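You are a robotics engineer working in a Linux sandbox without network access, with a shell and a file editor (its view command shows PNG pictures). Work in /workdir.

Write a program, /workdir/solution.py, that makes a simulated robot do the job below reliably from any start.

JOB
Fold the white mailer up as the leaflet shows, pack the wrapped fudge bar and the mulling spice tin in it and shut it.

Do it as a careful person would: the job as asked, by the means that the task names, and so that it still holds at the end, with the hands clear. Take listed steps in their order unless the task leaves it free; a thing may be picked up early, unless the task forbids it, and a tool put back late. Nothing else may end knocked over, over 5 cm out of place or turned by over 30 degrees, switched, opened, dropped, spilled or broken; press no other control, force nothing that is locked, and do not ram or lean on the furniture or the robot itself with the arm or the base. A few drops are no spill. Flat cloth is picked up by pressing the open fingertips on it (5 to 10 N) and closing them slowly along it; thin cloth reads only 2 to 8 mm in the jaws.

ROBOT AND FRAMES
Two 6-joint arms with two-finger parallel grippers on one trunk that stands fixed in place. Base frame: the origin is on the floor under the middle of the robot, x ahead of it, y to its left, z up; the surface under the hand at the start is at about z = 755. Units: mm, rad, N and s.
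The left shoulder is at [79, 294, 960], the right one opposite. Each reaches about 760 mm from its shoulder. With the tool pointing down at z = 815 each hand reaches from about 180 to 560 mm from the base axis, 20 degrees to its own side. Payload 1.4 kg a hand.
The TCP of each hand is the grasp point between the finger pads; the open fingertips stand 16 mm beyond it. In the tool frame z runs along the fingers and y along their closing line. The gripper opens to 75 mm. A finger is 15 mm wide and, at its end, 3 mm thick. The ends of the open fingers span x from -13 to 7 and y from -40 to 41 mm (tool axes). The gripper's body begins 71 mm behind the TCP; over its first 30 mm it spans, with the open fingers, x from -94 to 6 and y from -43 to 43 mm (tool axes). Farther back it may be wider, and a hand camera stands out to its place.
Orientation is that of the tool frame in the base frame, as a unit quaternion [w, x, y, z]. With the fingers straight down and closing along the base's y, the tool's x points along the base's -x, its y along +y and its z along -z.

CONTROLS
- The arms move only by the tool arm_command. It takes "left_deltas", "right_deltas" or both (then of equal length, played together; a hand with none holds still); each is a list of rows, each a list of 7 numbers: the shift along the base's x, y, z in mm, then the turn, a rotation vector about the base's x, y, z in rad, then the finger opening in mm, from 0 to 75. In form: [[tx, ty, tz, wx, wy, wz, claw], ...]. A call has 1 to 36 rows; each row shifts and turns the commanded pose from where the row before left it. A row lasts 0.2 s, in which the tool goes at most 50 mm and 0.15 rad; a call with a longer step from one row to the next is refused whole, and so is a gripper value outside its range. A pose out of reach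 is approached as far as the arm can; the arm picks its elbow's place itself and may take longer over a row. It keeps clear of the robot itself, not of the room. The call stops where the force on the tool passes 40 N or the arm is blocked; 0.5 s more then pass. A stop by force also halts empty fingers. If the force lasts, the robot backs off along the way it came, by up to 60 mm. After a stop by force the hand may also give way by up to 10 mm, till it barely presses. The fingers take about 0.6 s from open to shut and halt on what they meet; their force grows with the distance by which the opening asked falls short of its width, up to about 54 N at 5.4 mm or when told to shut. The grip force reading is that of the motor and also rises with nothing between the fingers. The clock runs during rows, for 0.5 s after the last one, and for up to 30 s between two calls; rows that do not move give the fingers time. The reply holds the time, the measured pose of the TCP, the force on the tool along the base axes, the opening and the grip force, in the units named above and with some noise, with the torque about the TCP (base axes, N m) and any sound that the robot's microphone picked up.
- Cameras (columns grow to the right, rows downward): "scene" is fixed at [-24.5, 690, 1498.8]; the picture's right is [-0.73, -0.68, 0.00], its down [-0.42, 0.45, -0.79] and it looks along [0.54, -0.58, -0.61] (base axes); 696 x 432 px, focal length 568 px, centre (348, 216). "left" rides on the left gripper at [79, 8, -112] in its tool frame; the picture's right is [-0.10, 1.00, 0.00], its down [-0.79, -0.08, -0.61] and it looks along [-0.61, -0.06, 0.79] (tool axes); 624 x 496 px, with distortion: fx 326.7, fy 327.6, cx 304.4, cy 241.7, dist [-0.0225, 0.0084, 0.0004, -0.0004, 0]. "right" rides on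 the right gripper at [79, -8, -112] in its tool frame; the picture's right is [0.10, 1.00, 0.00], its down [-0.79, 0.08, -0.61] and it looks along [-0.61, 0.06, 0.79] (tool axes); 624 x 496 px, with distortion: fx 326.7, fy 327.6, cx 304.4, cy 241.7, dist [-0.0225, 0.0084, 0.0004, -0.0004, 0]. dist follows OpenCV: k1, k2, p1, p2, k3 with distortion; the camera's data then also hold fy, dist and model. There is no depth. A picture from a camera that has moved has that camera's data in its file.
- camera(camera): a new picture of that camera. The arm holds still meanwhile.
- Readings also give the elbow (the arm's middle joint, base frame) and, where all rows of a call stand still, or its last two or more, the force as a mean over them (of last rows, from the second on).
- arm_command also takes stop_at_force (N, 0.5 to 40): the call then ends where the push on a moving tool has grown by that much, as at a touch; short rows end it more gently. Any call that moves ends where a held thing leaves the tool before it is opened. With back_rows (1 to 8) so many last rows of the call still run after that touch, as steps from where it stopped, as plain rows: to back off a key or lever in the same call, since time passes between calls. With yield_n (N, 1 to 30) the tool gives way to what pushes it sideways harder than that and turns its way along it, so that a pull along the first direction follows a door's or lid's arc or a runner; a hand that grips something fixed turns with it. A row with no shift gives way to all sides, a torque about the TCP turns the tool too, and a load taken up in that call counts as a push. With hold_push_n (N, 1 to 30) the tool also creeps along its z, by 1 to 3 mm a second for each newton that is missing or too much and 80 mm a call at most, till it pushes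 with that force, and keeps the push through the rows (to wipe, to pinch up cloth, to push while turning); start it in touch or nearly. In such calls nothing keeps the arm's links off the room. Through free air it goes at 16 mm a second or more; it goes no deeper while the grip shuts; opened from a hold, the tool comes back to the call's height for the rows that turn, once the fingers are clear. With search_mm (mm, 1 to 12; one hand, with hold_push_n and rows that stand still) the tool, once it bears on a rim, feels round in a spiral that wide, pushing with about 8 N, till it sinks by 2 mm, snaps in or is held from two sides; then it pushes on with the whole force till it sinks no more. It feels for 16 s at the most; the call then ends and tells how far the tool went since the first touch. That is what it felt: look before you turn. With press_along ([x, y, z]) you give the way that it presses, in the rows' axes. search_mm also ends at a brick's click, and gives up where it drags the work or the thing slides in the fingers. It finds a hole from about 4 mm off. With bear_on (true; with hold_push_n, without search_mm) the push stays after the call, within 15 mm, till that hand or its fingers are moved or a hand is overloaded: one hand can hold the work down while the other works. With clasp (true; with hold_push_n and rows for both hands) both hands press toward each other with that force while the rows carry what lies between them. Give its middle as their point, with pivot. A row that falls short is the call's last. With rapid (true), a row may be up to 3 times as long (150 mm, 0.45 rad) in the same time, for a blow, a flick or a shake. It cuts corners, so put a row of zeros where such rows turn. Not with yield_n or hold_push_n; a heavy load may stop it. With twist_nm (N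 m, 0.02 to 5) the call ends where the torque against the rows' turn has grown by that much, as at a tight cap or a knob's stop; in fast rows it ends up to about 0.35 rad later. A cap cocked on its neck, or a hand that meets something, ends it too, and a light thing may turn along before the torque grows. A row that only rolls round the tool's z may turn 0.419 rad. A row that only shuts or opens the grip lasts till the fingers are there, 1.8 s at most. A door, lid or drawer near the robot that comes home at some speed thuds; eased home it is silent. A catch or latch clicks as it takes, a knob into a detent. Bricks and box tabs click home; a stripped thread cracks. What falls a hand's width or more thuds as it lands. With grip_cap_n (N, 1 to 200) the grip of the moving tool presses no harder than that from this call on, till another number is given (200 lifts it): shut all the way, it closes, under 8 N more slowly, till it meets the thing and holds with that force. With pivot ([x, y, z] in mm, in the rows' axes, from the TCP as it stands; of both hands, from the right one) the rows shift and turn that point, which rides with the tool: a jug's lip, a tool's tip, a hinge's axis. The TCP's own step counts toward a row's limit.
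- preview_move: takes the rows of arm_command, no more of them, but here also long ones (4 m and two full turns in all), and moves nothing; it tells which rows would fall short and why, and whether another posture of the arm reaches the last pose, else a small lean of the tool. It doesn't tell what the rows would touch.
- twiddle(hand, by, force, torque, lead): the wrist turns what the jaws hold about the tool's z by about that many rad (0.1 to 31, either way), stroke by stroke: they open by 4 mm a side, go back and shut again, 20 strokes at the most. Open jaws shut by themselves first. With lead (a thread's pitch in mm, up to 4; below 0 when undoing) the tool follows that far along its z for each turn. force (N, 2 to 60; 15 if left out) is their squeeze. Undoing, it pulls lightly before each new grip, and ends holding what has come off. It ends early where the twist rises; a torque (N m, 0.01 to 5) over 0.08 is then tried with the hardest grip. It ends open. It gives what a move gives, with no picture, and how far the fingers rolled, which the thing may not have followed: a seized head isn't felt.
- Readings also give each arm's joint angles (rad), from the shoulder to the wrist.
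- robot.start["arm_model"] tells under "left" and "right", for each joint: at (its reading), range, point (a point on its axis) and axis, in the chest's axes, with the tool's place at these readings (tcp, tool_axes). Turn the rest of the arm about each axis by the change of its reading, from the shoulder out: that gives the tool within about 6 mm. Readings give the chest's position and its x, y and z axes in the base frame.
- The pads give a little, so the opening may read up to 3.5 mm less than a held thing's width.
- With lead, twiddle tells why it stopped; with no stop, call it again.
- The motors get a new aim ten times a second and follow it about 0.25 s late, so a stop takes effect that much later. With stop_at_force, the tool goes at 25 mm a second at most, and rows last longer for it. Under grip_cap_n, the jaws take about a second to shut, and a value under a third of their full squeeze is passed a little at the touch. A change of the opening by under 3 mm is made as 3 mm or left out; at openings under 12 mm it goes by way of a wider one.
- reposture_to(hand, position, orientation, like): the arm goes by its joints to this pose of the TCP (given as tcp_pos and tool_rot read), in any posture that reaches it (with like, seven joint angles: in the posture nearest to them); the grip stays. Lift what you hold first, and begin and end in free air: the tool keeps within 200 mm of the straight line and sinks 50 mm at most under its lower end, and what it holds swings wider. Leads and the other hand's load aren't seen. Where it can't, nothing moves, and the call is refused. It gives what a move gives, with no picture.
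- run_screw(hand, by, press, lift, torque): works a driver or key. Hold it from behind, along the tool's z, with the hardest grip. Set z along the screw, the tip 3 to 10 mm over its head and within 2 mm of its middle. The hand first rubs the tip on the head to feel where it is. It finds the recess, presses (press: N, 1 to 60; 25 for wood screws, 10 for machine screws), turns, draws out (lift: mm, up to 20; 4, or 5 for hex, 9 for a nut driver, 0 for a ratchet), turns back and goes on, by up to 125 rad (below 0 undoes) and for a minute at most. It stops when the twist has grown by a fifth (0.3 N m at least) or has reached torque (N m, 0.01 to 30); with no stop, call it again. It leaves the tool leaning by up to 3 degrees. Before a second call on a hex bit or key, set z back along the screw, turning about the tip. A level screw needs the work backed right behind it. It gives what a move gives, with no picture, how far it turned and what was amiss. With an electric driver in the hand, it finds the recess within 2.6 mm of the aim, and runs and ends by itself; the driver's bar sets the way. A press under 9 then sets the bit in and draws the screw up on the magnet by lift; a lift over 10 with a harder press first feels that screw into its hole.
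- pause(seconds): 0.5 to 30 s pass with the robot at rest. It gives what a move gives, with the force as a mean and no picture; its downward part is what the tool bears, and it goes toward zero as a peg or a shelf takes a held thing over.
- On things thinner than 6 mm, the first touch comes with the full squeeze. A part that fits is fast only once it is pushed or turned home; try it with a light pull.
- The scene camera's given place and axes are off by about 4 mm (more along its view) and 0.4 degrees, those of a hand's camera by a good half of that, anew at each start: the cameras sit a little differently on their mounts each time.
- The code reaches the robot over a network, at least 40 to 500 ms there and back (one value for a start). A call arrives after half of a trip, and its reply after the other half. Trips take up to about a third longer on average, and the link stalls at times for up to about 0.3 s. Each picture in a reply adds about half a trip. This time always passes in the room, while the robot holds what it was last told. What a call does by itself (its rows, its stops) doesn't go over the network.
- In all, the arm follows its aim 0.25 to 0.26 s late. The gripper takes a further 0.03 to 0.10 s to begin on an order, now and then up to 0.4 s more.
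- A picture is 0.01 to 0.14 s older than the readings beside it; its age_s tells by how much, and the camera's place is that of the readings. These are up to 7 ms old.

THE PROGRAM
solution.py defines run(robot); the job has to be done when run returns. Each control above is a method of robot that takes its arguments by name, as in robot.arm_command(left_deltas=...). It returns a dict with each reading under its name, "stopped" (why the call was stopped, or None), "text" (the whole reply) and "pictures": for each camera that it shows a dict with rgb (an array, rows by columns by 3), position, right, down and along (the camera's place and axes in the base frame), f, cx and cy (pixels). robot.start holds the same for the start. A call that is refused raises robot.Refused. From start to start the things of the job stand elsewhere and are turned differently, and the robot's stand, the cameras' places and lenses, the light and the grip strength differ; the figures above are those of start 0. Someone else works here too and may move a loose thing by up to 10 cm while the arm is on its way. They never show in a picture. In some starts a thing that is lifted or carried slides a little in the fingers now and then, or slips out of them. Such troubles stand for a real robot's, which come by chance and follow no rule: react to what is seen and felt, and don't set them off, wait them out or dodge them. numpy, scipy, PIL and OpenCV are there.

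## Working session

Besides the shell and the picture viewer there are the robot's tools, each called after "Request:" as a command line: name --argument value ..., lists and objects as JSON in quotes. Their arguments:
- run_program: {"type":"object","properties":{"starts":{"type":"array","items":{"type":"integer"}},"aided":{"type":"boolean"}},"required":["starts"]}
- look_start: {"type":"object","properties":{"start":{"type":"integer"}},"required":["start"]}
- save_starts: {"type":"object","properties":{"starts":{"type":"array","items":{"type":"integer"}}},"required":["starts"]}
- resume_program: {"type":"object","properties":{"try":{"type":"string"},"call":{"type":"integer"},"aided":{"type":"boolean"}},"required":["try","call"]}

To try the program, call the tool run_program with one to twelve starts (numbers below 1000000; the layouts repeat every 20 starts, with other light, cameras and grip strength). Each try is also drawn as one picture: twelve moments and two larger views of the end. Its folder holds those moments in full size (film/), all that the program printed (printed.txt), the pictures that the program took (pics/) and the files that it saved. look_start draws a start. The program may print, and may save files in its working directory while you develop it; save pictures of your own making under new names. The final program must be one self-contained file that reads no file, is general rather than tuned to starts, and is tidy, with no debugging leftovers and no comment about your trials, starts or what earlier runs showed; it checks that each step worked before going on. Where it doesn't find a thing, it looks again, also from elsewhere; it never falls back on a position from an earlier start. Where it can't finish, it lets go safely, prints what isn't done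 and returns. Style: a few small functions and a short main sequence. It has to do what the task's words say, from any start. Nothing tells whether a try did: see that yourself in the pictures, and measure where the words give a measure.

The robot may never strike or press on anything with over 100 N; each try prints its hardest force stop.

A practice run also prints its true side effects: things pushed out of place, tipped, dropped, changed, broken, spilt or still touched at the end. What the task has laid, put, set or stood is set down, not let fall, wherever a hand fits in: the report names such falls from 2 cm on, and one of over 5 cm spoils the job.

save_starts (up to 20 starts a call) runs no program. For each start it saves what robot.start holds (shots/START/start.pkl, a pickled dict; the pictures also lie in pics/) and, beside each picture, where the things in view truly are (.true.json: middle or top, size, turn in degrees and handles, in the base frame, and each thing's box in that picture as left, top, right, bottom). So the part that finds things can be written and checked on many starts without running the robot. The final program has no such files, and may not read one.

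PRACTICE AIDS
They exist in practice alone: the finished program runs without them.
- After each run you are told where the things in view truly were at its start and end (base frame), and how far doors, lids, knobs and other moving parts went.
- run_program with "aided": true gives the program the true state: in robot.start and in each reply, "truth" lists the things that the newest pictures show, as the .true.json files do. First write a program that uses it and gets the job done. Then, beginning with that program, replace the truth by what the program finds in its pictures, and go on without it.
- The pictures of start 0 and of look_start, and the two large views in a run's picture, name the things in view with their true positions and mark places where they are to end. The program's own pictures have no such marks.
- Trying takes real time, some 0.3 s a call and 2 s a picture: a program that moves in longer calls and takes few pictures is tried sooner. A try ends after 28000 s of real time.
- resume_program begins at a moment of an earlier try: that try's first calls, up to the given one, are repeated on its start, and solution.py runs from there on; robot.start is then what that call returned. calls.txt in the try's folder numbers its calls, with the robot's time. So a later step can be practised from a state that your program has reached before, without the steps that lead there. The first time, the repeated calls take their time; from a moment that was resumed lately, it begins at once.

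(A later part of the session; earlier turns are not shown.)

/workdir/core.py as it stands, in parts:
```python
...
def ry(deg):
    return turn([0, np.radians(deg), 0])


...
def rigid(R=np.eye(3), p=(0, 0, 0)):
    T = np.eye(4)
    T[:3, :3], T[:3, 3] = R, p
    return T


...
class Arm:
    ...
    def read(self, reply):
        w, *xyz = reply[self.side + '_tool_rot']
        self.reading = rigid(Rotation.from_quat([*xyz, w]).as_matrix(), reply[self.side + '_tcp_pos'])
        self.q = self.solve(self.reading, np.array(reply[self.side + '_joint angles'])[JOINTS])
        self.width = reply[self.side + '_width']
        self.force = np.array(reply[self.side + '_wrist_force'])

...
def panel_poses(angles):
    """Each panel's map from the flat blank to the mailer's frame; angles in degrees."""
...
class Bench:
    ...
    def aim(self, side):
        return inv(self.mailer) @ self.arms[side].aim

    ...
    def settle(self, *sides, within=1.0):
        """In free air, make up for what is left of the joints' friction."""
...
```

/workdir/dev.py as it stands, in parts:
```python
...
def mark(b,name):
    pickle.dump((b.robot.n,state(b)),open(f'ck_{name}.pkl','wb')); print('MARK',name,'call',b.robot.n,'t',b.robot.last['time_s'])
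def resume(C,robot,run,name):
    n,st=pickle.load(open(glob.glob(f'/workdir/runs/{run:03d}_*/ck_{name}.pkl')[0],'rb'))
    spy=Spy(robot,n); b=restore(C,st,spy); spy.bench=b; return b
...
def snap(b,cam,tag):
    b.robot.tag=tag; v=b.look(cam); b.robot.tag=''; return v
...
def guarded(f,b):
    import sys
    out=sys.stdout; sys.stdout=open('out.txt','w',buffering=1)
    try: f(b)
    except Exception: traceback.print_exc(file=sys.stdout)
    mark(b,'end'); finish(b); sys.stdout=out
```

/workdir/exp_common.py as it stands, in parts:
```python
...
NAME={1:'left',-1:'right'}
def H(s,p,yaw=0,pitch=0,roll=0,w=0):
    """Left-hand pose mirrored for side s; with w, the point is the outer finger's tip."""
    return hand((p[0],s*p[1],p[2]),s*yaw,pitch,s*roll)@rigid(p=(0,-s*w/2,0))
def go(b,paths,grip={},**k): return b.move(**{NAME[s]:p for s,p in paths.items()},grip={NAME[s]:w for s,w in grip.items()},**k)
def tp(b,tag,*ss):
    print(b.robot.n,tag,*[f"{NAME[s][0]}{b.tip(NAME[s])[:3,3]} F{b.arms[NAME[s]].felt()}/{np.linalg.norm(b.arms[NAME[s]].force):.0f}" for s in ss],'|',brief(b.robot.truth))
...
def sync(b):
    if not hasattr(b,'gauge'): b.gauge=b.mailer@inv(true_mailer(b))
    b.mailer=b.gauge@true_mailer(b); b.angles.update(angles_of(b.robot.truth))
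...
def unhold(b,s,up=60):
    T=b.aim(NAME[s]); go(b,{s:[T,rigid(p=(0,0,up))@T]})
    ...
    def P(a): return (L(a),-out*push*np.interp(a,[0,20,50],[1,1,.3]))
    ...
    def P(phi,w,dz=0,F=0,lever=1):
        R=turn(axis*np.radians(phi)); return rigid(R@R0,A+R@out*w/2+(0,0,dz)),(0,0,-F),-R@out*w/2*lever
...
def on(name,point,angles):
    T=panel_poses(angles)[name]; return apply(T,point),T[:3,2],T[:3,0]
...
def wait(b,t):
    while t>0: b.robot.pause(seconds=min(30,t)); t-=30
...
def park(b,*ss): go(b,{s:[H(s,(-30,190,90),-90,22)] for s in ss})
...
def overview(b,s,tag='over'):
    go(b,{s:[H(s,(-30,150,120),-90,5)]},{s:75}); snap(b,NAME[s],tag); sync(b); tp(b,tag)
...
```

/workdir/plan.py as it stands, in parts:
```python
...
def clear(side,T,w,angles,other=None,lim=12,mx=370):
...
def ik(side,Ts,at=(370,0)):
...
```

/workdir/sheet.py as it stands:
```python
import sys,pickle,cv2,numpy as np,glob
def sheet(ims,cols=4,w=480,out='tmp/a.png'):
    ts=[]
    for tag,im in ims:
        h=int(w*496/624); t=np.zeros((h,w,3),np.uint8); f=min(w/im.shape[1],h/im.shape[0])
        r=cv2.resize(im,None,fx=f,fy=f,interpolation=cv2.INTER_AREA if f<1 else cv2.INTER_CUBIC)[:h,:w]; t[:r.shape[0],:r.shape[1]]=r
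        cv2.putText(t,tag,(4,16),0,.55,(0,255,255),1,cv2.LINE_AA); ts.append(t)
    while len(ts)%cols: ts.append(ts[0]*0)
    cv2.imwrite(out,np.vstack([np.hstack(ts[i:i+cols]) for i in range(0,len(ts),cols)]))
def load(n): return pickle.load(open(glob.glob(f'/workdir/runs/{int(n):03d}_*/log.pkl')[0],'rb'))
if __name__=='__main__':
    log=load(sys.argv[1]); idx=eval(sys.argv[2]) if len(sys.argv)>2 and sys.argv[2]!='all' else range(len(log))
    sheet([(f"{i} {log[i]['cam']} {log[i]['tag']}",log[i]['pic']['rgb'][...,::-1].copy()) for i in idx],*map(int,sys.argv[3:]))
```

```bash
cd /workdir && cat plan.py && cat solution.py && cat last.sh && ls
```

```text
"""Offline clearance and reach checks (development only)."""
import sys; sys.path.insert(0,'/workdir')
import pickle, numpy as np, core as C
from core import *
from scipy.spatial import ConvexHull
np.set_printoptions(precision=1,suppress=True,linewidth=200)
def cyl(x,r,z0,z1): return np.array([(x+r*np.cos(a),r*np.sin(a),z) for a in np.arange(12)*np.pi/6 for z in(z0,z1)])
def box(c,s,R=np.eye(3)): return np.array([(x,y,z) for x in(-1,1) for y in(-1,1) for z in(-1,1)])*np.array(s)/2@R.T+c
def parts(side,T,w):
    tool=T@rigid(p=-TIP); d={}
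    for s in(1,-1):
        d[f'tip{s:+d}']=FINGER_PARTS[0]*(1,s,1)+(0,s*w/2,0); d[f'fin{s:+d}']=FINGER_PARTS[1]*(1,s,1)+(0,s*w/2,0)
    d['body']=box((-44,0,-86),(100,86,30)); d['motor']=cyl(-44,36,-100,-200)
    d['cam']=apply(MOUNT[side],box((8,0,-10),(46,46,28))); d['bracket']=box((30,0,-125),(90,30,20))
    return {k:apply(tool,v) for k,v in d.items()}
def fill(outline,sp=4):
    o=np.array(outline,float); g=np.stack(np.meshgrid(*[np.arange(a,b,sp) for a,b in zip(o.min(0),o.max(0))]),-1).reshape(-1,2)
    e=along_lines(np.vstack([o,o[:1]]),2)[0]; P=np.vstack([g[inside(outline,g)],e,o]); return np.c_[P,np.full(len(P),1.5)]
CLOUD={n:fill(p[3]) for n,p in PANELS.items()}
def dist(hull,P):
    eq=ConvexHull(hull).equations; return (P@eq[:,:3].T+eq[:,3]).max(1).min()
def surf(h):
    H=ConvexHull(h); w=np.array([(a,b,6-a-b) for a in range(7) for b in range(7-a)])/6
    return np.einsum('kj,sjd->skd',w,h[H.simplices]).reshape(-1,3)
def clear(side,T,w,angles,other=None,lim=12,mx=370):
    pp=panel_poses(angles); out=[]; ps=parts(side,T,w)
    for n in PANELS:
        P=apply(pp[n],CLOUD[n])
        if P[:,2].max()<4: continue
        d,k=min((dist(h,P)-1.5,k) for k,h in ps.items())
        if d<lim: out.append(f'{k}/{n}:{d:.0f}')
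    z,k=min((h[:,2].min(),k) for k,h in ps.items() if k[:3]!='tip')
    if z<lim: out.append(f'{k}/table:{z:.0f}')
    plat=box((160-mx-200,0,80),(400,890,46)); d,k=min((dist(plat,surf(h)),k) for k,h in ps.items())
    if d<40: out.append(f'{k}/robot:{d:.0f}')
    if other is not None:
        po=parts(*other); d,k,j=min((dist(h,surf(g)),k,j) for k,h in ps.items() for j,g in po.items())
        if d<60: out.append(f'{k}/other {j}:{d:.0f}')
    return ' '.join(out)
START=pickle.load(open('/workdir/shots/1/start.pkl','rb')); ARMS={s:Arm(s,START) for s in SIDES}
def ik(side,Ts,at=(370,0)):
    a=ARMS[side]; q=np.array([-a.sign*.6,.4,1.6,1.,1.57,-a.sign*.3]); out=[]; cur=a.chain(q)[0]
    for T in Ts:
        g=rigid(p=(*at,TABLE))@T@rigid(p=-TIP); lim=a.limits; miss=0
        try:
            for f in(.25,.5,.75,1): q=a.solve(blend(cur,g,f),q)
            cur=g
        except Stuck: miss=99
        m=np.minimum(q-lim[:,0],lim[:,1]-q)
        out.append(f"q{np.degrees(q).round().astype(int)}"+(f' LIMIT J{m.argmin()+1} {np.degrees(m.min()):.0f}' if m.min()<.12 else '')+(f' MISS {miss:.0f}' if miss>1 else ''))
    return out
import sys; sys.path.insert(0,'/workdir')
from exp_common import *
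def main(b):
    s=1; r=b.angles['back']
    hold_wide(b,-1,5,192)
    E=lambda y: H(1,(122,y,22),0,0,-52)
    go(b,{1:[H(1,(-50,150,120),-90,22),H(1,(60,200,100),-45,15,-25),E(172),E(78)]})
    go(b,{s:[back_pt(x,r,gain=.75) for x in np.linspace(r-3,132,12)]},step=12); tp(b,'top',s)
    T,f=back_pt(152,r); go(b,{1:[(T,vec(-3,0,-12))]}); tp(b,'hard',1); wait(b,10); tp(b,'dwelt',1)
    go(b,{s:[back_pt(x,85,gain=.7) for x in(135,120,110,100,85)]+[back_pt(68,85)[0]]},step=10); tp(b,'off',s)
    go(b,{s:[back_pt(68,85,190)[0],H(1,(40,230,110),-45,15,-25)]}); overview(b,1); mark(b,'walls')
    for s in(1,-1):
        if s<0: unhold(b,-1); hold_wide(b,1,0,165)
        for end in('back','front'): fold_ear(b,s,end)
        overview(b,s); park(b,s)
    unhold(b,1); snap(b,'scene','end'); overview(b,1)
def run(robot): guarded(main,resume(C,robot,37,'front'))
#!/bin/bash
d=$(ls -d /workdir/runs/* | tail -1); echo $d; date +%T; cut -c1-${W:-230} $d/out.txt
n=$(basename $d | cut -c1-3); [ -f $d/log.pkl ] && python3 /workdir/sheet.py $((10#$n)) "${1:-all}" ${2:-4} ${3:-400}
__pycache__
chk.py
core.py
dev.py
exp_common.py
last.sh
pics
plan.py
runs
sheet.py
shots
solution.py
start0
tmp
vis.py
```

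View /workdir/start0/pics/000_scene.png

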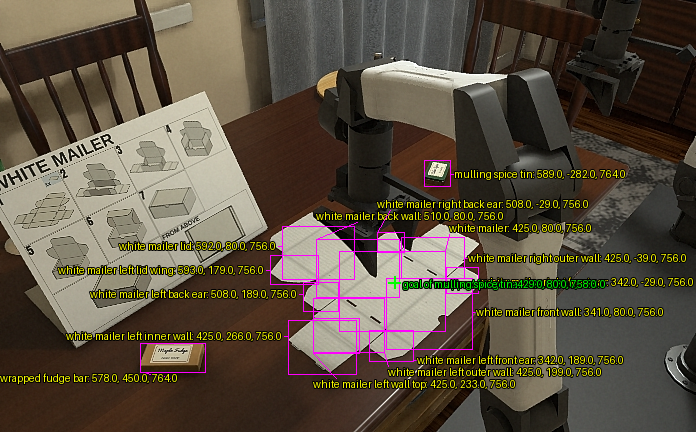

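```bash
cd /workdir && ls tmp pics runs/038_start1 runs/038_start1/pics; cat runs/038_start1/out.txt | cut -c1-220; cat tmp/ears.py; cat sheet.py
```

```text
pics:

runs/038_start1:
calls.txt
ck_end.pkl
ck_walls.pkl
film
film.png
log.pkl
out.txt
pics
printed.txt
solution.py

runs/038_start1/pics:
147_left.json
147_left.png
162_left.json
162_left.png
181_right.json
181_right.png
185_scene.json
185_scene.png
187_left.json
187_left.png

tmp:
a.png
b.png
e1
e2
ears.py
geo.py
j.py
j2.py
lay.py
lay2.py
m0.png
m1.png
mont.py
mosaic.png
poses3.pkl
rect.py
t.py
t2.py
105 top l[32.5 73.3 75.9] F[-6.2 -1.6 -6.6]/9 | M385,2,14 y2 t6 back=95 LFE=-12 LW=18 lid=-14 RBE=-3 RFE=-12 RO=3 RT=3
106 hard l[-2.2 76.2 29. ] F[ -4.8  -0.2 -10. ]/13 | M384,3,0 y2 t0 back=140 LBE=-6 LFE=-12 LW=23 lid=-3 RBE=-6 RFE=-12
107 dwelt l[-2.2 76.2 29. ] F[ -4.8  -0.2 -10. ]/13 | M384,3,0 y2 t0 back=146 LBE=-22 LFE=-12 LW=23 lid=-3 RBE=-22
108 off l[88.4 69.4 78.4] F[-0.1  0.1 -0.1]/5 | M384,3,1 y2 t0 back=85 flap=-1 LBE=-9 LW=23 lid=-3 RBE=-9 RFE=-12
111 over | M384,3,1 y2 t0 LBE=-9 LFE=-12 LW=23 RBE=-9 RFE=-12
MARK walls call 111 t 228.0
113 ear 90 l[58.3 83.2 63.1] F[ 2.6 -2.1 -3.3]/2 | M384,3,6 y2 t4 back=105 LBE=-9 LFE=-12 LW=77 lid=-1 RBE=-9 RFE=-12 RO=4
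115 ear top [69.5 47.9 35.6] l[120.8  96.1  68.5] F[-3.4 -8.1 -4.5]/14 | M387,2,10 y2 t5 back=75 LBE=-9 LW=138 lid=-7 RBE=-8 RFE=-12 RI=1 RO=4
116 ear off l[ 58.  159.6  82.2] F[-0.8  0.2  0.5]/1 | M387,3,1 y2 t0 LBE=-5 LFE=-12 LW=81 RBE=-9 RFE=-12 RI=1
118 ear 90 l[-31.3  92.8  27. ] F[ 2.7 -2.9 -0.8]/4 | M397,4,1 y-1 t0 front=107 LBE=-5 LFE=7 LI=1 LT=1 LW=81 RBE=-9 RFE=-12 RI=1
120 ear top [-35.8  47.9  34.2] l[-46.3  46.9  33.7] F[ 0.  -0.5 -0.9]/1 | M397,4,1 y-1 t0 back=84 front=97 LBE=-5 LFE=5 LT=1 LW=81 RBE=-9 RFE=-12 RI=1
121 ear off l[-15.8 159.3  65.5] F[0.1 0.  0. ]/2 | M399,4,1 y-1 t0 LBE=-5 LFE=5 LI=1 LT=1 LW=81 RBE=-9 RFE=-12 RI=1
123 over | M399,4,1 y-1 t0 LBE=-5 LFE=5 LI=1 LT=1 LW=81 RBE=-9 RFE=-12 RI=1
129 ear 90 r[ 62.9 -95.4  60.8] F[ 3.9  5.  -5.4]/8 | M399,4,2 y-1 t1 back=116 LBE=-5 LFE=5 LI=1 LO=1 LT=-1 LW=81 RBE=-9 RW=2
131 ear top [ 69.5 -47.9  35.6] r[102.4 -83.3  66.3] F[  8.6   5.9 -11.7]/28 | M447,39,17 y13 t11 back=124 LBE=-14 LFE=17 LO=11 LW=81 RBE=8 RFE=-12 RO=-4 RW=28
132 ear off r[  60.7 -160.6   82.8] F[-0.4  0.1  0.5]/2 | M439,34,1 y10 t0 back=86 LBE=-8 LFE=4 LI=1 LT=-1 LW=81 RFE=-12 RI=1 RT=1 RW=13
134 ear 90 r[ 16.3 -97.6  47.6] F[-1.3  5.7 -3.5]/7 | M439,34,1 y10 t0 front=95 LBE=-8 LFE=4 LI=1 LT=-1 LW=81 RFE=12 RI=1 RT=1 RW=13
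136 ear top [-35.8 -47.9  34.2] r[-44.1 -46.6  32.9] F[ 0.1  0.6 -0.4]/1 | M439,34,1 y10 t0 front=88 LBE=-8 LFE=4 LI=1 LT=-1 LW=81 RFE=1 RI=1 RT=1 RW=13
137 ear off r[ -11.9 -160.7   65.3] F[-0.1  0.2  0.2]/2 | M439,34,1 y10 t0 front=88 LBE=-8 LFE=4 LI=1 LT=-1 LW=81 RFE=1 RI=1 RT=1 RW=13
139 over | M439,34,1 y10 t0 front=88 LBE=-8 LFE=4 LI=1 LT=-1 LW=81 RFE=1 RI=1 RT=1 RW=13
144 over | M439,29,1 y11 t0 LBE=-8 LFE=4 LW=81 RFE=1 RI=1 RT=1 RW=13
MARK end call 144 t 328.5
import sys; sys.path.insert(0,'/workdir')
from exp_common import *
from plan import *
from scipy.optimize import minimize
VERT=parts('left',np.eye(4),0); HULL={k:np.unique(ConvexHull(v).equations.round(3),axis=0) for k,v in VERT.items()}
def score(T,cl,own):
    Ti=inv(T); P=apply(Ti,cl); Q=apply(Ti,own); out=[]
    for k,eq in HULL.items():
        out+=[((P@eq[:,:3].T+eq[:,3]).max(1).min()-1.5,k),(apply(T,VERT[k])[:,2].min()-3+10*(k[:3]=='tip'),k+' table')]
        if len(own): o=(Q@eq[:,:3].T+eq[:,3]).max(1).min()-1.5; out.append(((o+2.5)*6 if k[:3]=='tip' else o*3,k+' own'))
    return out
end,other=sys.argv[1],float(sys.argv[2]); e={'front':-1,'back':1}[end]; name=f'left {end} ear'; oth=f"left {'front' if e>0 else 'back'} ear"
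S=[]
for a in(-10,15,40,60,80,100,125,155):
    A={'left wing':20,'front':88,'back':88,name:a,oth:other}; pp_=panel_poses(A)
    cl=np.vstack([apply(pp_[n],CLOUD[n][::3]) for n in('front','back','lid','flap','left wing',oth)]+[apply(panel_poses({**A,'left wing':0})['left wing'],CLOUD['left wing'][::3])])
    S.append((a,on(name,(e*(54+15),85.3+43,-3.5),A)[0],cl[cl[:,1]>0],apply(pp_[name],CLOUD[name][::2]) if a>50 else np.zeros((0,3))))
def ori(x,a): return [np.interp(a,[-10,70,155],x[i::3]) for i in range(3)]
def cost(x): return sum(np.exp(-np.array([d for d,_ in score(hand(p,*ori(x,a)),cl,own)])/5).sum() for a,p,cl,own in S)+2e-5*(np.diff(x.reshape(3,3),axis=0)**2).sum()
for x0 in eval(sys.argv[3]):
    r=minimize(cost,np.array(x0,float),method='Powell',options=dict(xtol=.05,ftol=.01,maxfev=700)); x=r.x.round()
    print(end,round(r.fun,2),x,[(a,'%.0f %s'%min(score(hand(p,*ori(x,a)),cl,own))) for a,p,cl,own in S])
    print([q for q in ik('left',[hand(p,*ori(x,a)) for a,p,_,_ in S],(400,5))][::3])
import sys,pickle,cv2,numpy as np,glob
def sheet(ims,cols=4,w=480,out='tmp/a.png'):
    ts=[]
    for tag,im in ims:
        h=int(w*496/624); t=np.zeros((h,w,3),np.uint8); f=min(w/im.shape[1],h/im.shape[0])
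        r=cv2.resize(im,None,fx=f,fy=f,interpolation=cv2.INTER_AREA if f<1 else cv2.INTER_CUBIC)[:h,:w]; t[:r.shape[0],:r.shape[1]]=r
        cv2.putText(t,tag,(4,16),0,.55,(0,255,255),1,cv2.LINE_AA); ts.append(t)
    while len(ts)%cols: ts.append(ts[0]*0)
    cv2.imwrite(out,np.vstack([np.hstack(ts[i:i+cols]) for i in range(0,len(ts),cols)]))
def load(n): return pickle.load(open(glob.glob(f'/workdir/runs/{int(n):03d}_*/log.pkl')[0],'rb'))
if __name__=='__main__':
    log=load(sys.argv[1]); idx=eval(sys.argv[2]) if len(sys.argv)>2 and sys.argv[2]!='all' else range(len(log))
    sheet([(f"{i} {log[i]['cam']} {log[i]['tag']}",log[i]['pic']['rgb'][...,::-1].copy()) for i in idx],*map(int,sys.argv[3:]))
```

```bash
cd /workdir && cat >> exp_common.py <<'EOF'
def ear2(b,s,end,a,rest=0,gap=0,dz=0,gain=1,A=None):
    """pose, force, opening"""
    e={'front':-1,'back':1}[end]; name=f'{NAME[s]} {end} ear'; d=np.interp(a,[0,60],[43,39])
    p,n,u=on(name,(e*(54+17),s*(85.3+d),-gap),{**(A or b.angles),name:a})
    w=np.interp(a,[0,60,90,120,160],[70,50,35,35,50]) if e>0 else 0
    pitch=np.interp(a,[0,90,160],[51,49,45])
    T=rigid(H(s,(0,0,0),-90,pitch)[:3,:3],p+(0,0,dz)+(-e*w/2,0,0)+(-e*np.interp(a,[80,130],[0,3]),s*np.interp(a,[0,60,120,160],[0,7,7,0]),0))
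    return T,n*gain*np.clip(1.6*(a-rest),0,30+.3*a)/d,w
def base_pose(s,y=5): return H(s,(-3,y,3),-90,35)
def hold_base(b,s,force=20,w=45,y=5):
    T=base_pose(s,y); go(b,{s:[rigid(p=(0,s*60,80))@T,rigid(p=(0,0,8))@T]},{s:w}); go(b,{s:[T,(T,(0,0,-force))]},step=5)
def wing_pose(b,s,a,A=None,pitch=40,d=26,r=178):
    name=f'{NAME[s]} wing'; P=panel_poses({**(A or b.angles),name:a})[name]
    return P@rigid(ry(90),(r,s*(77.3+d),1.5))@H(s,(0,0,0),-90,pitch)
EOF
cat > tmp/t.py <<'EOF'
import sys; sys.path.insert(0,'/workdir')
from exp_common import *
from plan import *
A={'front':88,'back':85,'left wing':6,'lid':-3}
O=('right',base_pose(-1),45)
print('holder',clear(*O,A),ik('right',[O[1]],(385,0)))
for end in('back','front'):
    for a in(-10,10,30,50,70,90,110,135,160):
        T,f,w=ear2(None,1,end,a,-10,A=A); B={**A,f'left {end} ear':a}
        print(end,a,T[:3,3],f,w,clear('left',T,w,B,O),ik('left',[T],(385,0)))
    A['left back ear']=94
for a in(23,-10):
    T=wing_pose(None,1,a,A); print(T[:3,3],T[:3,2],clear('left',T,50,{**A,'left wing':a},O),ik('left',[T],(385,0)))
EOF
python3 tmp/t.py
```

```text
holder fin+1/front:3 fin-1/back:10 fin-1/lid:9 ['q[ 36  37 108  13  62 -49]']
back -10 [ 29.4 127.4  17.7] [-0.  0.  0.] 70.0 tip+1/left back ear:-4 fin+1/left wing:3 ['q[ 10  34 115  18  40 -74]']
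back 10 [ 16.3 128.4  18.9] [-0.7 -0.1  0.1] 66.66666666666667 tip+1/left back ear:-3 fin+1/left wing:3 ['q[ 10  32 119  17  40 -74]']
back 30 [  6.4 125.1  20.1] [-0.8 -0.5  0.1] 60.0 tip+1/left back ear:-1 fin+1/left wing:2 ['q[ 12  30 122  15  41 -72]']
back 50 [ -0.5 117.8  21. ] [-0.7 -0.9  0.1] 53.333333333333336 tip+1/left back ear:-0 fin+1/left wing:7 ['q[ 13  29 124  13  42 -70]']
back 70 [ -3.  107.   21.6] [-0.4 -1.2  0. ] 45.0 tip+1/left back ear:1 fin+1/left wing:11 ['q[ 15  28 124  10  43 -67]']
back 90 [-1.5 93.8 21.8] [-0.  -1.5  0. ] 35.0 tip+1/left back ear:2 ['q[ 18  29 123   9  44 -64]']
back 110 [-0.8 80.4 21.7] [ 0.6 -1.5 -0. ] 35.0 tip+1/left back ear:2 fin+1/left wing:10 body/other body:48 ['q[ 20  29 122   8  46 -61]']
back 135 [ 3.6 63.2 20.9] [ 1.3 -1.3 -0.1] 40.625 tip+1/left back ear:2 fin+1/left wing:5 body/other body:32 ['q[ 23  31 119   8  48 -58]']
back 160 [12.8 49.2 19.7] [ 1.9 -0.7 -0.2] 50.0 fin+1/back:3 fin+1/lid:-0 tip+1/left back ear:1 fin+1/left wing:-5 body/other body:18 ['q[ 25  33 115   9  50 -56]']
front -10 [-63.5 127.4  18.2] [0. 0. 0.] 0 tip+1/left front ear:-3 ['q[ 14  20 141   3  41 -69]']
front 10 [-48.7 128.4  18.7] [ 0.7 -0.1  0. ] 0 tip+1/left front ear:-4 ['q[ 13  22 137   6  41 -70]']
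front 30 [-35.4 125.1  19.2] [ 0.8 -0.5  0. ] 0 tip+1/left front ear:-2 ['q[ 13  24 133   8  41 -70]']
front 50 [-25.2 117.8  19.5] [ 0.7 -0.9  0. ] 0 tip+1/left front ear:0 ['q[ 14  25 130   8  42 -69]']
front 70 [-18.5 107.   19.8] [ 0.4 -1.2  0. ] 0 tip-1/left front ear:1 ['q[ 16  26 128   7  43 -66]']
front 90 [-15.   93.8  19.9] [ 0.  -1.5  0. ] 0 tip+1/left front ear:2 ['q[ 18  27 127   6  44 -63]']
front 110 [-15.7  80.4  19.8] [-0.6 -1.5 -0. ] 0 tip+1/left front ear:2 body/other body:48 ['q[ 21  27 126   5  46 -60]']
front 135 [-23.   63.2  19.5] [-1.3 -1.3 -0. ] 0 tip+1/left front ear:1 body/other body:31 ['q[ 25  27 126   3  49 -56]']
front 160 [-36.9  49.2  19. ] [-1.9 -0.7 -0.1] 0 fin-1/front:0 tip-1/left front ear:-1 body/other body:19 ['q[ 29  26 128   0  52 -52]']
[ 58.  101.2 126.1] [ 0.1 -0.6 -0.8] tip-1/other body:49 ['q[ 19  24  97  36  59 -39]']
[ 72.6 102.9 124. ] [-0.2 -0.6 -0.7]  ['q[ 15  44  66  73  48 -83]']
```

```bash
cd /workdir && python3 - <<'EOF'
s=open('exp_common.py').read()
s=s.replace("""    T=rigid(H(s,(0,0,0),-90,pitch)[:3,:3],p+(0,0,dz)+(-e*w/2,0,0)+(-e*np.interp(a,[80,130],[0,3]),s*np.interp(a,[0,60,120,160],[0,7,7,0]),0))
""","""    roll=np.interp(a,[90,150],[5,12])*e
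    T=rigid(H(s,(0,0,0),-90,pitch,roll)[:3,:3],p+(0,0,dz)+(np.interp(a,[0,60,110,160],[2.5,0,0,-2.5])*e,s*np.interp(a,[0,60,120,160],[0,5,5,1]),0))@rigid(p=(0,-s*e*w/2,0))
""").replace("H(s,(-3,y,3),-90,35)","H(s,(1,y,3),-90,35)")
s+='''
def fold_ear2(b,s,end,top=160):
    name=f'{NAME[s]} {end} ear'; r=b.angles.get(name,0)
    def run(angles,rest,**k):
        P=[ear2(b,s,end,a,rest,**k) for a in angles]; go(b,{s:[p[:2] for p in P]},{s:[p[2] for p in P]},step=8)
    T,_,w=ear2(b,s,end,r,r,gap=9)
    go(b,{s:[rigid(p=(0,s*50,35))@T,rigid(p=(0,s*35,5))@T,T]},{s:w}); b.settle(NAME[s]); tp(b,'at',s)
    run(np.linspace(r,45,5),r); tp(b,f'45 {b.aim(NAME[s])[:3,3]}',s)
    run(np.linspace(55,95,4),r); tp(b,f'95 {b.aim(NAME[s])[:3,3]}',s)
    run(np.linspace(105,top,5),r); wait(b,8); tp(b,f'top {b.aim(NAME[s])[:3,3]}',s); snap(b,NAME[s],'top')
    run((145,125,105,85),95); T=b.aim(NAME[s]); go(b,{s:[rigid(p=(0,s*70,25))@T]}); tp(b,'off',s)
def flatten_wing(b,s):
    r=b.angles[f'{NAME[s]} wing']; T=wing_pose(b,s,r)
    go(b,{s:[T@rigid(p=(0,0,-60)),T]},{s:40}); go(b,{s:[T]*2},{s:0},grip_cap_n=20)
    go(b,{s:[wing_pose(b,s,a) for a in np.linspace(r,-14,4)]}); wait(b,3); tp(b,'twisted',s)
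    T=wing_pose(b,s,0); go(b,{s:[T,T,T,T@rigid(p=(0,0,-60))]},{s:[0,40]},grip_cap_n=200); tp(b,'flat',s)
'''
open('exp_common.py','w').write(s)
EOF
python3 tmp/t.py | cut -c1-170
cat > solution.py <<'EOF'
import sys; sys.path.insert(0,'/workdir')
from exp_common import *
def main(b):
    unhold(b,-1,90); sync(b); b.angles.update(front=88,back=85,lid=-3)
    hold_base(b,-1); tp(b,'held',-1)
    flatten_wing(b,1)
    for s in(1,-1):
        if s<0: unhold(b,-1,80); go(b,{-1:[H(-1,(-30,190,110),-90,22)]}); hold_base(b,1)
        overview(b,s)
        for end in('back','front'): fold_ear2(b,s,end)
        overview(b,s); park(b,s)
    mark(b,'ears'); snap(b,'scene','end')
def run(robot): guarded(main,resume(C,robot,38,'walls'))
EOF
```

```text
holder fin+1/front:6 fin-1/back:7 fin-1/lid:6 ['q[ 35  38 107  13  62 -49]']
back -10 [ 32.  127.4  14.6] [-0.  0.  0.] 70.0 tip+1/left back ear:-4 fin+1/left wing:3 ['q[ 10  32 120  10  41 -74]']
back 10 [ 18.5 128.1  16. ] [-0.7 -0.1  0.1] 66.66666666666667 tip+1/left back ear:-3 fin+1/left wing:3 ['q[ 11  30 124   8  41 -74]']
back 30 [  7.7 124.1  17.5] [-0.8 -0.5  0.1] 60.0 tip+1/left back ear:-2 fin+1/left wing:9 ['q[ 12  28 127   6  42 -72]']
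back 50 [  0.  116.1  18.7] [-0.7 -0.9  0.1] 53.333333333333336 tip+1/left back ear:-1 ['q[ 14  27 129   4  43 -69]']
back 70 [ -2.9 105.   19.6] [-0.4 -1.2  0. ] 45.0 tip+1/left back ear:-0 ['q[ 16  26 129   2  44 -67]']
back 90 [-0.8 91.8 20.3] [-0.  -1.5  0. ] 35.0 tip+1/left back ear:-0 body/other body:57 ['q[ 19  27 128   1  46 -64]']
back 110 [ 1.1 78.4 19.4] [ 0.6 -1.5 -0. ] 35.0 tip+1/left back ear:1 body/other body:43 ['q[ 22  27 129  -4  49 -61]']
back 135 [ 5.7 62.3 17.3] [ 1.3 -1.3 -0.1] 40.625 fin-1/left front ear:7 tip+1/left back ear:1 body/other body:26 ['q[ 25  27 129  -8  53 -58]']
back 160 [13.8 50.2 14.5] [ 1.9 -0.7 -0.2] 50.0 fin-1/front:9 fin+1/back:11 fin-1/left front ear:4 tip+1/left back ear:1 fin+1/left wing:4 body/other body:13 ['q[ 27  29 
front -10 [-66.  127.4  18.2] [0. 0. 0.] 0 tip+1/left front ear:-3 ['q[ 13  22 136  10  40 -69]']
front 10 [-50.8 128.1  18.7] [ 0.7 -0.1  0. ] 0 tip+1/left front ear:-4 ['q[ 12  24 132  13  40 -70]']
front 30 [-36.7 124.1  19.2] [ 0.8 -0.5  0. ] 0 tip+1/left front ear:-4 ['q[ 13  26 128  15  40 -70]']
front 50 [-25.6 116.1  19.5] [ 0.7 -0.9  0. ] 0 tip+1/left front ear:-2 ['q[ 14  28 125  15  41 -69]']
front 70 [-18.5 105.   19.8] [ 0.4 -1.2  0. ] 0 tip+1/left front ear:-0 ['q[ 16  29 123  15  42 -66]']
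front 90 [-15.6  91.8  19.9] [ 0.  -1.5  0. ] 0 tip-1/left front ear:-0 body/other body:56 ['q[ 18  30 122  13  43 -63]']
front 110 [-17.5  78.4  19.8] [-0.6 -1.5 -0. ] 0 tip+1/left front ear:1 body/other body:42 ['q[ 20  31 119  15  44 -60]']
front 135 [-24.7  62.3  19.5] [-1.3 -1.3 -0. ] 0 tip+1/left front ear:1 body/other body:26 ['q[ 23  32 116  17  44 -56]']
front 160 [-37.4  50.2  19. ] [-1.9 -0.7 -0.1] 0 fin-1/front:9 tip-1/left front ear:2 body/other body:12 ['q[ 26  32 116  17  46 -53]']
[ 58.  101.2 126.1] [ 0.1 -0.6 -0.8] tip-1/other body:50 ['q[ 19  24  97  36  59 -39]']
[ 72.6 102.9 124. ] [-0.2 -0.6 -0.7]  ['q[ 15  44  66  73  48 -83]']
```

```bash
cd /workdir && sed -i 's/def hold_base(b,s,force=20,w=45,y=5)/def hold_base(b,s,force=20,w=45,y=22)/' exp_common.py
```

```text
(no output)
```

Request:
resume_program --try "038_start1" --call 111 --aided true

```text
start 1: the program ran to its end; ended at 374 s after 67 calls; force stops 0; side effects: gift box is still touched; picture: runs/039_start1/film.png
truly, at the start (base frame, mm): white mailer middle [325.0, 80.0, 756.0], turned -90.0 degrees; wrapped fudge bar middle [493.0, 380.0, 764.0], turned 13.0 degrees; white mailer inside top [329.0, 80.0, 758.0], turned -90.0 degrees; mulling spice tin middle [490.0, -304.0, 764.0], turned -168.0 degrees; white mailer left inner wall middle [325.0, 266.0, 756.0], turned to 0.0 degrees (shut 90.0, open 0.0); white mailer left wall top middle [325.0, 233.0, 756.0], turned to 0.0 degrees (shut 90.0, open 0.0); white mailer right inner wall middle [325.0, -106.0, 756.0], turned to 0.0 degrees (shut 90.0, open 0.0); white mailer left front ear middle [242.0, 189.0, 756.0], turned to -0.0 degrees (shut 90.0, open 0.0); white mailer left outer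 wall middle [325.0, 199.0, 756.0], turned to -0.0 degrees (shut 90.0, open 0.0); white mailer right wall top middle [325.0, -73.0, 756.0], turned to 0.0 degrees (shut 90.0, open 0.0); white mailer left back ear middle [408.0, 189.0, 756.0], turned to 0.0 degrees (shut 90.0, open 0.0); white mailer right outer wall middle [325.0, -39.0, 756.0], turned to -0.0 degrees (shut 90.0, open 0.0)
truly, at the end (base frame, mm): white mailer middle [384.0, 13.0, 756.0], turned -82.0 degrees; wrapped fudge bar middle [493.0, 380.0, 764.0], turned 13.0 degrees; white mailer inside top [388.0, 13.0, 758.0], turned -82.0 degrees; mulling spice tin middle [490.0, -304.0, 764.0], turned -168.0 degrees; white mailer front wall middle [323.0, 4.0, 786.0], turned to 74.3 degrees (shut 90.0, open 0.0); white mailer left front ear middle [334.0, 86.0, 791.0], turned to 102.7 degrees (shut 90.0, open 0.0); white mailer back wall middle [448.0, 21.0, 785.0], turned to 70.0 degrees (shut 90.0, open 0.0); white mailer left back ear middle [419.0, 121.0, 789.0], turned to 43.2 degrees (shut 90.0, open 0.0); white mailer left outer wall middle [368.0, 130.0, 757.0], turned to 0.1 degrees (shut 90.0, open 0.0); white mailer right inner wall middle [410.0, -172.0, 757.0], turned to 0.3 degrees (shut 90.0, open 0.0); white mailer right front ear middle [356.0, -72.0, 791.0], turned to 102.9 degrees (shut 90.0, open 0.0); white mailer right wall top middle [405.0, -139.0, 757.0], turned to -0.3 degrees (shut 90.0, open 0.0); white mailer right back ear middle [437.0, -62.0, 792.0], turned to 98.1 degrees (shut 90.0, open 0.0); white mailer right outer wall middle [401.0, -105.0, 757.0], turned to 0.2 degrees (shut 90.0, open 0.0); white mailer left wall top middle [363.0, 164.0, 757.0], turned to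 0.6 degrees (shut 90.0, open 0.0); white mailer lid middle [479.0, 26.0, 862.0], turned to -3.8 degrees (shut 90.0, open 0.0)
truly, parts that move: white mailer left inner wall turns from 90 (shut) to 0 (open) degrees: 0 at the start, -0.1 to 0.1 on the way, 0 at the end; white mailer left wall top turns from 90 (shut) to 0 (open) degrees: 0 at the start, 0 to 0.7 on the way, 0.6 at the end; white mailer right inner wall turns from 90 (shut) to 0 (open) degrees: 0 at the start, 0 to 0.9 on the way, 0.3 at the end; white mailer left front ear turns from 90 (shut) to 0 (open) degrees: -0 at the start, -11.8 to 172 on the way, 102.7 at the end; white mailer left outer wall turns from 90 (shut) to 0 (open) degrees: -0 at the start, -0.3 to 0.1 on the way, 0.1 at the end; white mailer right wall top turns from 90 (shut) to 0 (open) degrees: 0 at the start, -1 to 3.1 on the way, -0.3 at the end; white mailer left back ear turns from 90 (shut) to 0 (open) degrees: 0 at the start, -22.2 to 62 on the way, 43.2 at the end; white mailer right outer wall turns from 90 (shut) to 0 (open) degrees: -0 at the start, -0 to 2.9 on the way, 0.2 at the end
```

```bash
cd /workdir && ./last.sh all 4 400
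```

```text
/workdir/runs/039_start1
21:15:08
114 held r[ -1.6 -25.8   0.8] F[  0.1   0.8 -20.2]/22 | M377,21,0 y9 t0 back=81 front=88 LBE=-9 LFE=-12 LW=22 lid=-3 RBE=-9 RFE=-12
118 twisted l[ 66.3 105.6 123.5] F[ 1.3 -0.2 -0.4]/2 | M377,21,0 y9 t0 back=78 front=88 LBE=-9 LW=-20 RBE=-9 RFE=-12
119 flat l[ 74.4 143.6 168.3] F[ 0.2 -0.1  0.3]/1 | M377,21,0 y9 t0 back=79 front=88 LBE=-9 LW=-3 lid=-2 RBE=-9 RFE=-12
121 over | M377,21,0 y9 t0 back=81 front=88 LBE=-9 LFE=-12 LW=3 lid=-2 RBE=-9 RFE=-12
125 at l[ 51.1 135.8  15.1] F[ 1.4 -4.2 -5.3]/15 | M378,21,0 y9 t0 back=78 front=88 LBE=-9 LFE=-12 LW=4 RBE=-9 RFE=-12
126 45 [  3.  118.4  20.2] l[  6.7 111.8  26.7] F[-1.  -0.5 -0.7]/6 | M379,21,0 y8 t0 back=82 front=88 LBE=62 LFE=-12 LW=64 RBE=-9 RFE=-12
127 95 [ 0.8 88.4 22.7] l[-7.3 76.8 21.8] F[-1.2  5.7  7.2]/2 | M379,21,0 y8 t0 back=79 front=88 LBE=43 LFE=-12 LW=32 RBE=-9 RFE=-12
129 top [15.2 50.2 15.4] l[15.1 43.7 14.9] F[-1.5  3.4  5.4]/3 | M379,21,0 y8 t0 back=79 front=88 LBE=43 LFE=-12 LW=32 lid=-4 RBE=-9 RFE=-12
132 off l[ -4.6 164.4  47.9] F[ 1.3 -0.3 -1.1]/3 | M379,21,0 y8 t0 back=79 front=88 LBE=43 LFE=-12 LW=32 RBE=-9 RFE=-12
136 at l[-79.3 124.2  16.8] F[0.1 1.5 2.2]/2 | M379,21,0 y8 t0 back=79 front=88 LBE=43 LFE=-12 lid=-4 RBE=-9 RFE=-12
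137 45 [-28.1 118.4  19.6] l[-40.1 123.2  16.8] F[ 2.5 -2.5 -1.3]/9 | M379,21,0 y8 t0 back=79 front=95 LBE=43 LFE=28 lid=-4 RBE=-9 RFE=-12
138 95 [-15.8  88.4  20.1] l[-41.8 116.5  15.8] F[  5.4 -14.4 -14.3]/25 | M381,17,0 y8 t0 back=79 front=95 LBE=43 LFE=31 LT=1 lid=-4 RBE=-9 RFE=-12
140 top [-37.5  50.2  19.1] l[-46.4  52.3  16.3] F[-0.8 -1.3  1. ]/3 | M384,9,0 y8 t0 back=79 front=71 LBE=43 LFE=172 LT=1 lid=-4 RBE=-9 RFE=-12
143 off l[-20.4 164.7  44. ] F[0.4 1.1 0.5]/3 | M384,9,0 y8 t0 back=79 front=71 LBE=43 LFE=103 LT=1 lid=-4 RBE=-9 RFE=-12
145 over | M384,9,0 y8 t0 back=79 front=71 LFE=103 LT=1 LW=32 lid=-4 RBE=-9 RFE=-12
152 over | M384,10,0 y8 t0 back=79 front=71 LBE=43 LFE=103 LT=1 LW=32 lid=-4 RFE=-12
156 at r[  47.3 -134.1   13.3] F[-0.5  1.6 -1.5]/7 | M384,10,0 y8 t0 back=77 front=71 LBE=43 LFE=103 lid=-4 RBE=-9 RFE=-12 RW=1
157 45 [   3.9 -118.4   21.1] r[  -7.6 -113.    14.7] F[-0.3 -0.6  3.9]/4 | M384,10,0 y8 t0 back=83 front=71 LBE=43 LFE=103 lid=-4 RBE=61 RFE=-12 RW=1
158 95 [  1.7 -88.4  24.2] r[ -8.3 -77.1  22.5] F[ 0.5 -1.2  2.8]/2 | M384,10,0 y8 t0 back=81 front=71 LBE=43 LFE=103 lid=-4 RBE=109 RFE=-12 RW=1
160 top [ 15.9 -50.2  15.9] r[ 19.8 -40.6  17.7] F[ 0.2 -1.7  2.9]/5 | M384,10,0 y8 t0 back=70 front=71 LBE=43 LFE=103 LT=1 lid=-4 RBE=165 RFE=-12 RW=1
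163 off r[   4.  -166.8   48.3] F[-0.   0.3  0.2]/3 | M384,10,0 y8 t0 back=70 front=71 LBE=43 LFE=103 LT=1 RBE=98 RFE=-12 RW=1
167 at r[ -89.9 -131.1   11.1] F[ 1.5  4.2 -3.5]/19 | M384,12,0 y8 t0 back=70 front=72 LBE=43 LFE=103 LT=1 lid=-4 RBE=98 RFE=-19
168 45 [ -34.4 -118.4   26.4] r[ -29.5 -106.9   22.5] F[-0.1 -2.2  6.2]/3 | M384,13,0 y8 t0 back=70 front=74 LBE=43 LFE=103 LT=1 lid=-4 RBE=98 RFE=66
169 95 [-22.7 -88.4  30.3] r[-24.3 -69.7  27. ] F[ 0.  -3.7  6.2]/2 | M384,13,0 y8 t0 back=70 front=77 LBE=43 LFE=103 LT=1 lid=-4 RBE=98 RFE=119
171 top [-43.1 -50.2  22.4] r[-51.8 -36.6  20.4] F[-0.4 -3.3  3.5]/5 | M384,13,0 y8 t0 back=70 front=74 LBE=43 LFE=103 LT=1 LW=32 lid=-4 RBE=98 RFE=172
174 off r[ -20.3 -165.2   53.1] F[-0.  -0.6  0.7]/2 | M384,13,0 y8 t0 back=70 front=74 LBE=43 LFE=103 LT=1 lid=-4 RBE=98 RFE=103
176 over | M384,13,0 y8 t0 back=70 front=74 LBE=43 LFE=103 LT=1 lid=-4 RBE=98 RFE=103 RW=1
MARK ears call 177 t 373.6
MARK end call 178 t 373.6
```

View /workdir/tmp/a.png

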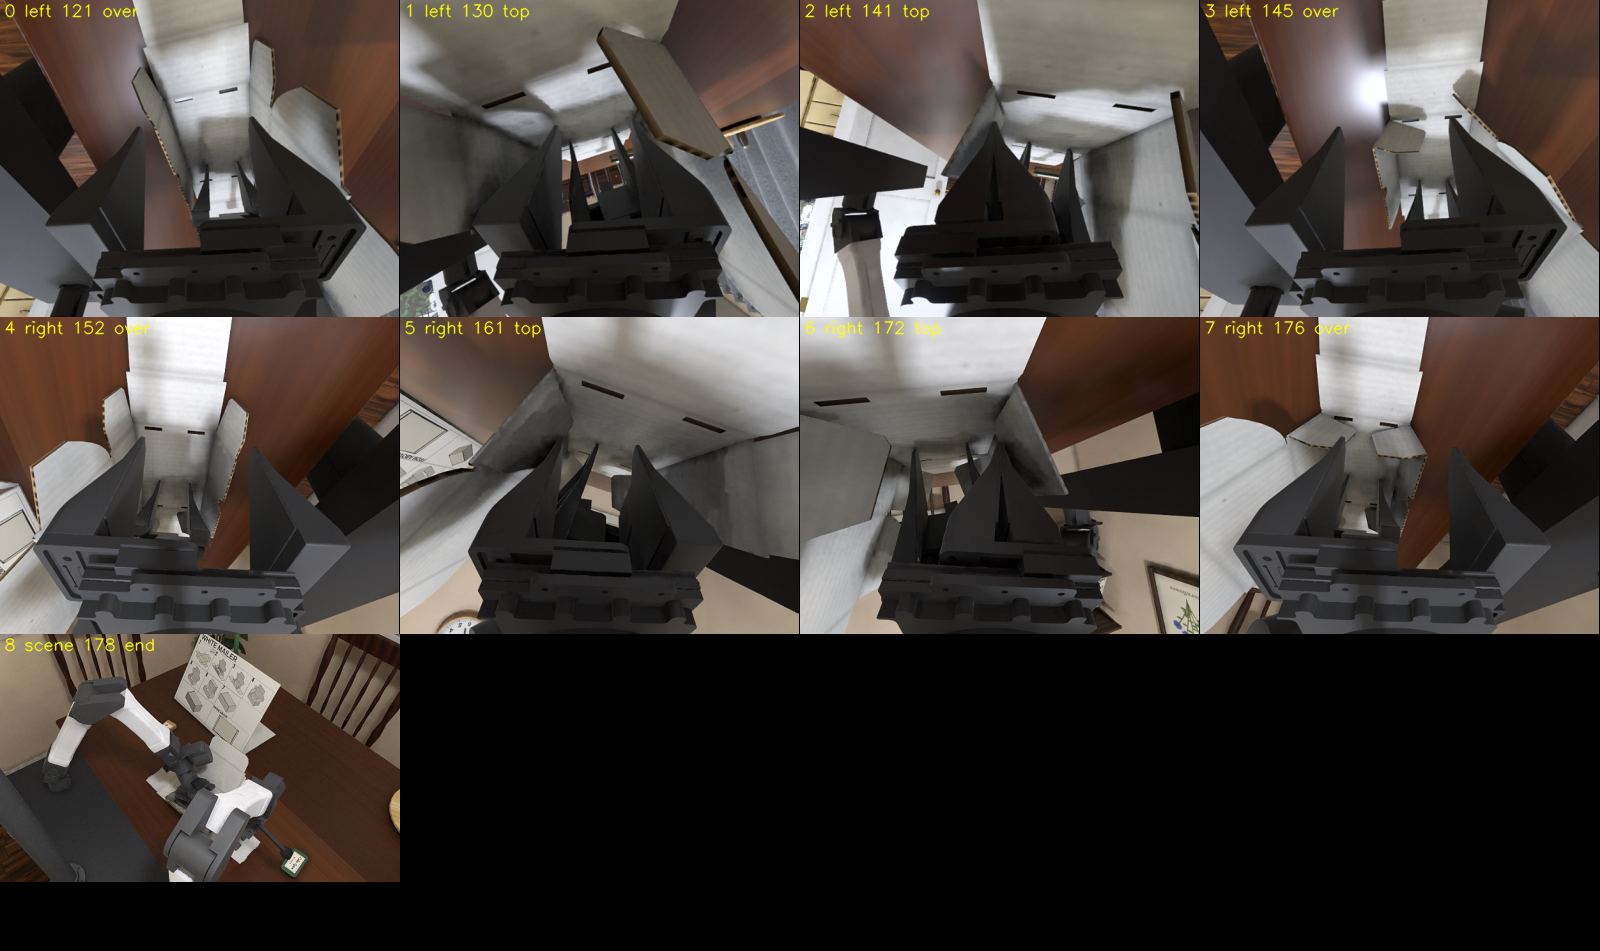

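```bash
cd /workdir && ls runs/039_start1/film; sed -n 120,140p runs/039_start1/calls.txt | cut -c1-200; python3 -c "
from PIL import Image; import glob
f=sorted(glob.glob('runs/039_start1/film/*')); print([Image.open(x).size for x in f][:3])"
```

```text
00_187s.png
01_200s.png
02_218s.png
03_244s.png
04_257s.png
05_274s.png
06_291s.png
07_306s.png
08_323s.png
09_366s.png
10_374s.png
11_374s.png
120 252.0 s arm_command
121 252.2 s camera
122 255.4 s arm_command
123 256.5 s arm_command
124 257.4 s arm_command
125 258.3 s arm_command
126 260.7 s arm_command
127 262.6 s arm_command
128 265.1 s arm_command
129 273.9 s pause
130 274.1 s camera
131 276.6 s arm_command
132 278.0 s arm_command
133 280.1 s arm_command
134 281.1 s arm_command
135 282.1 s arm_command
136 283.0 s arm_command
137 285.8 s arm_command
138 288.0 s arm_command
139 290.6 s arm_command
140 299.3 s pause
[(640, 400), (640, 400), (640, 400)]
```

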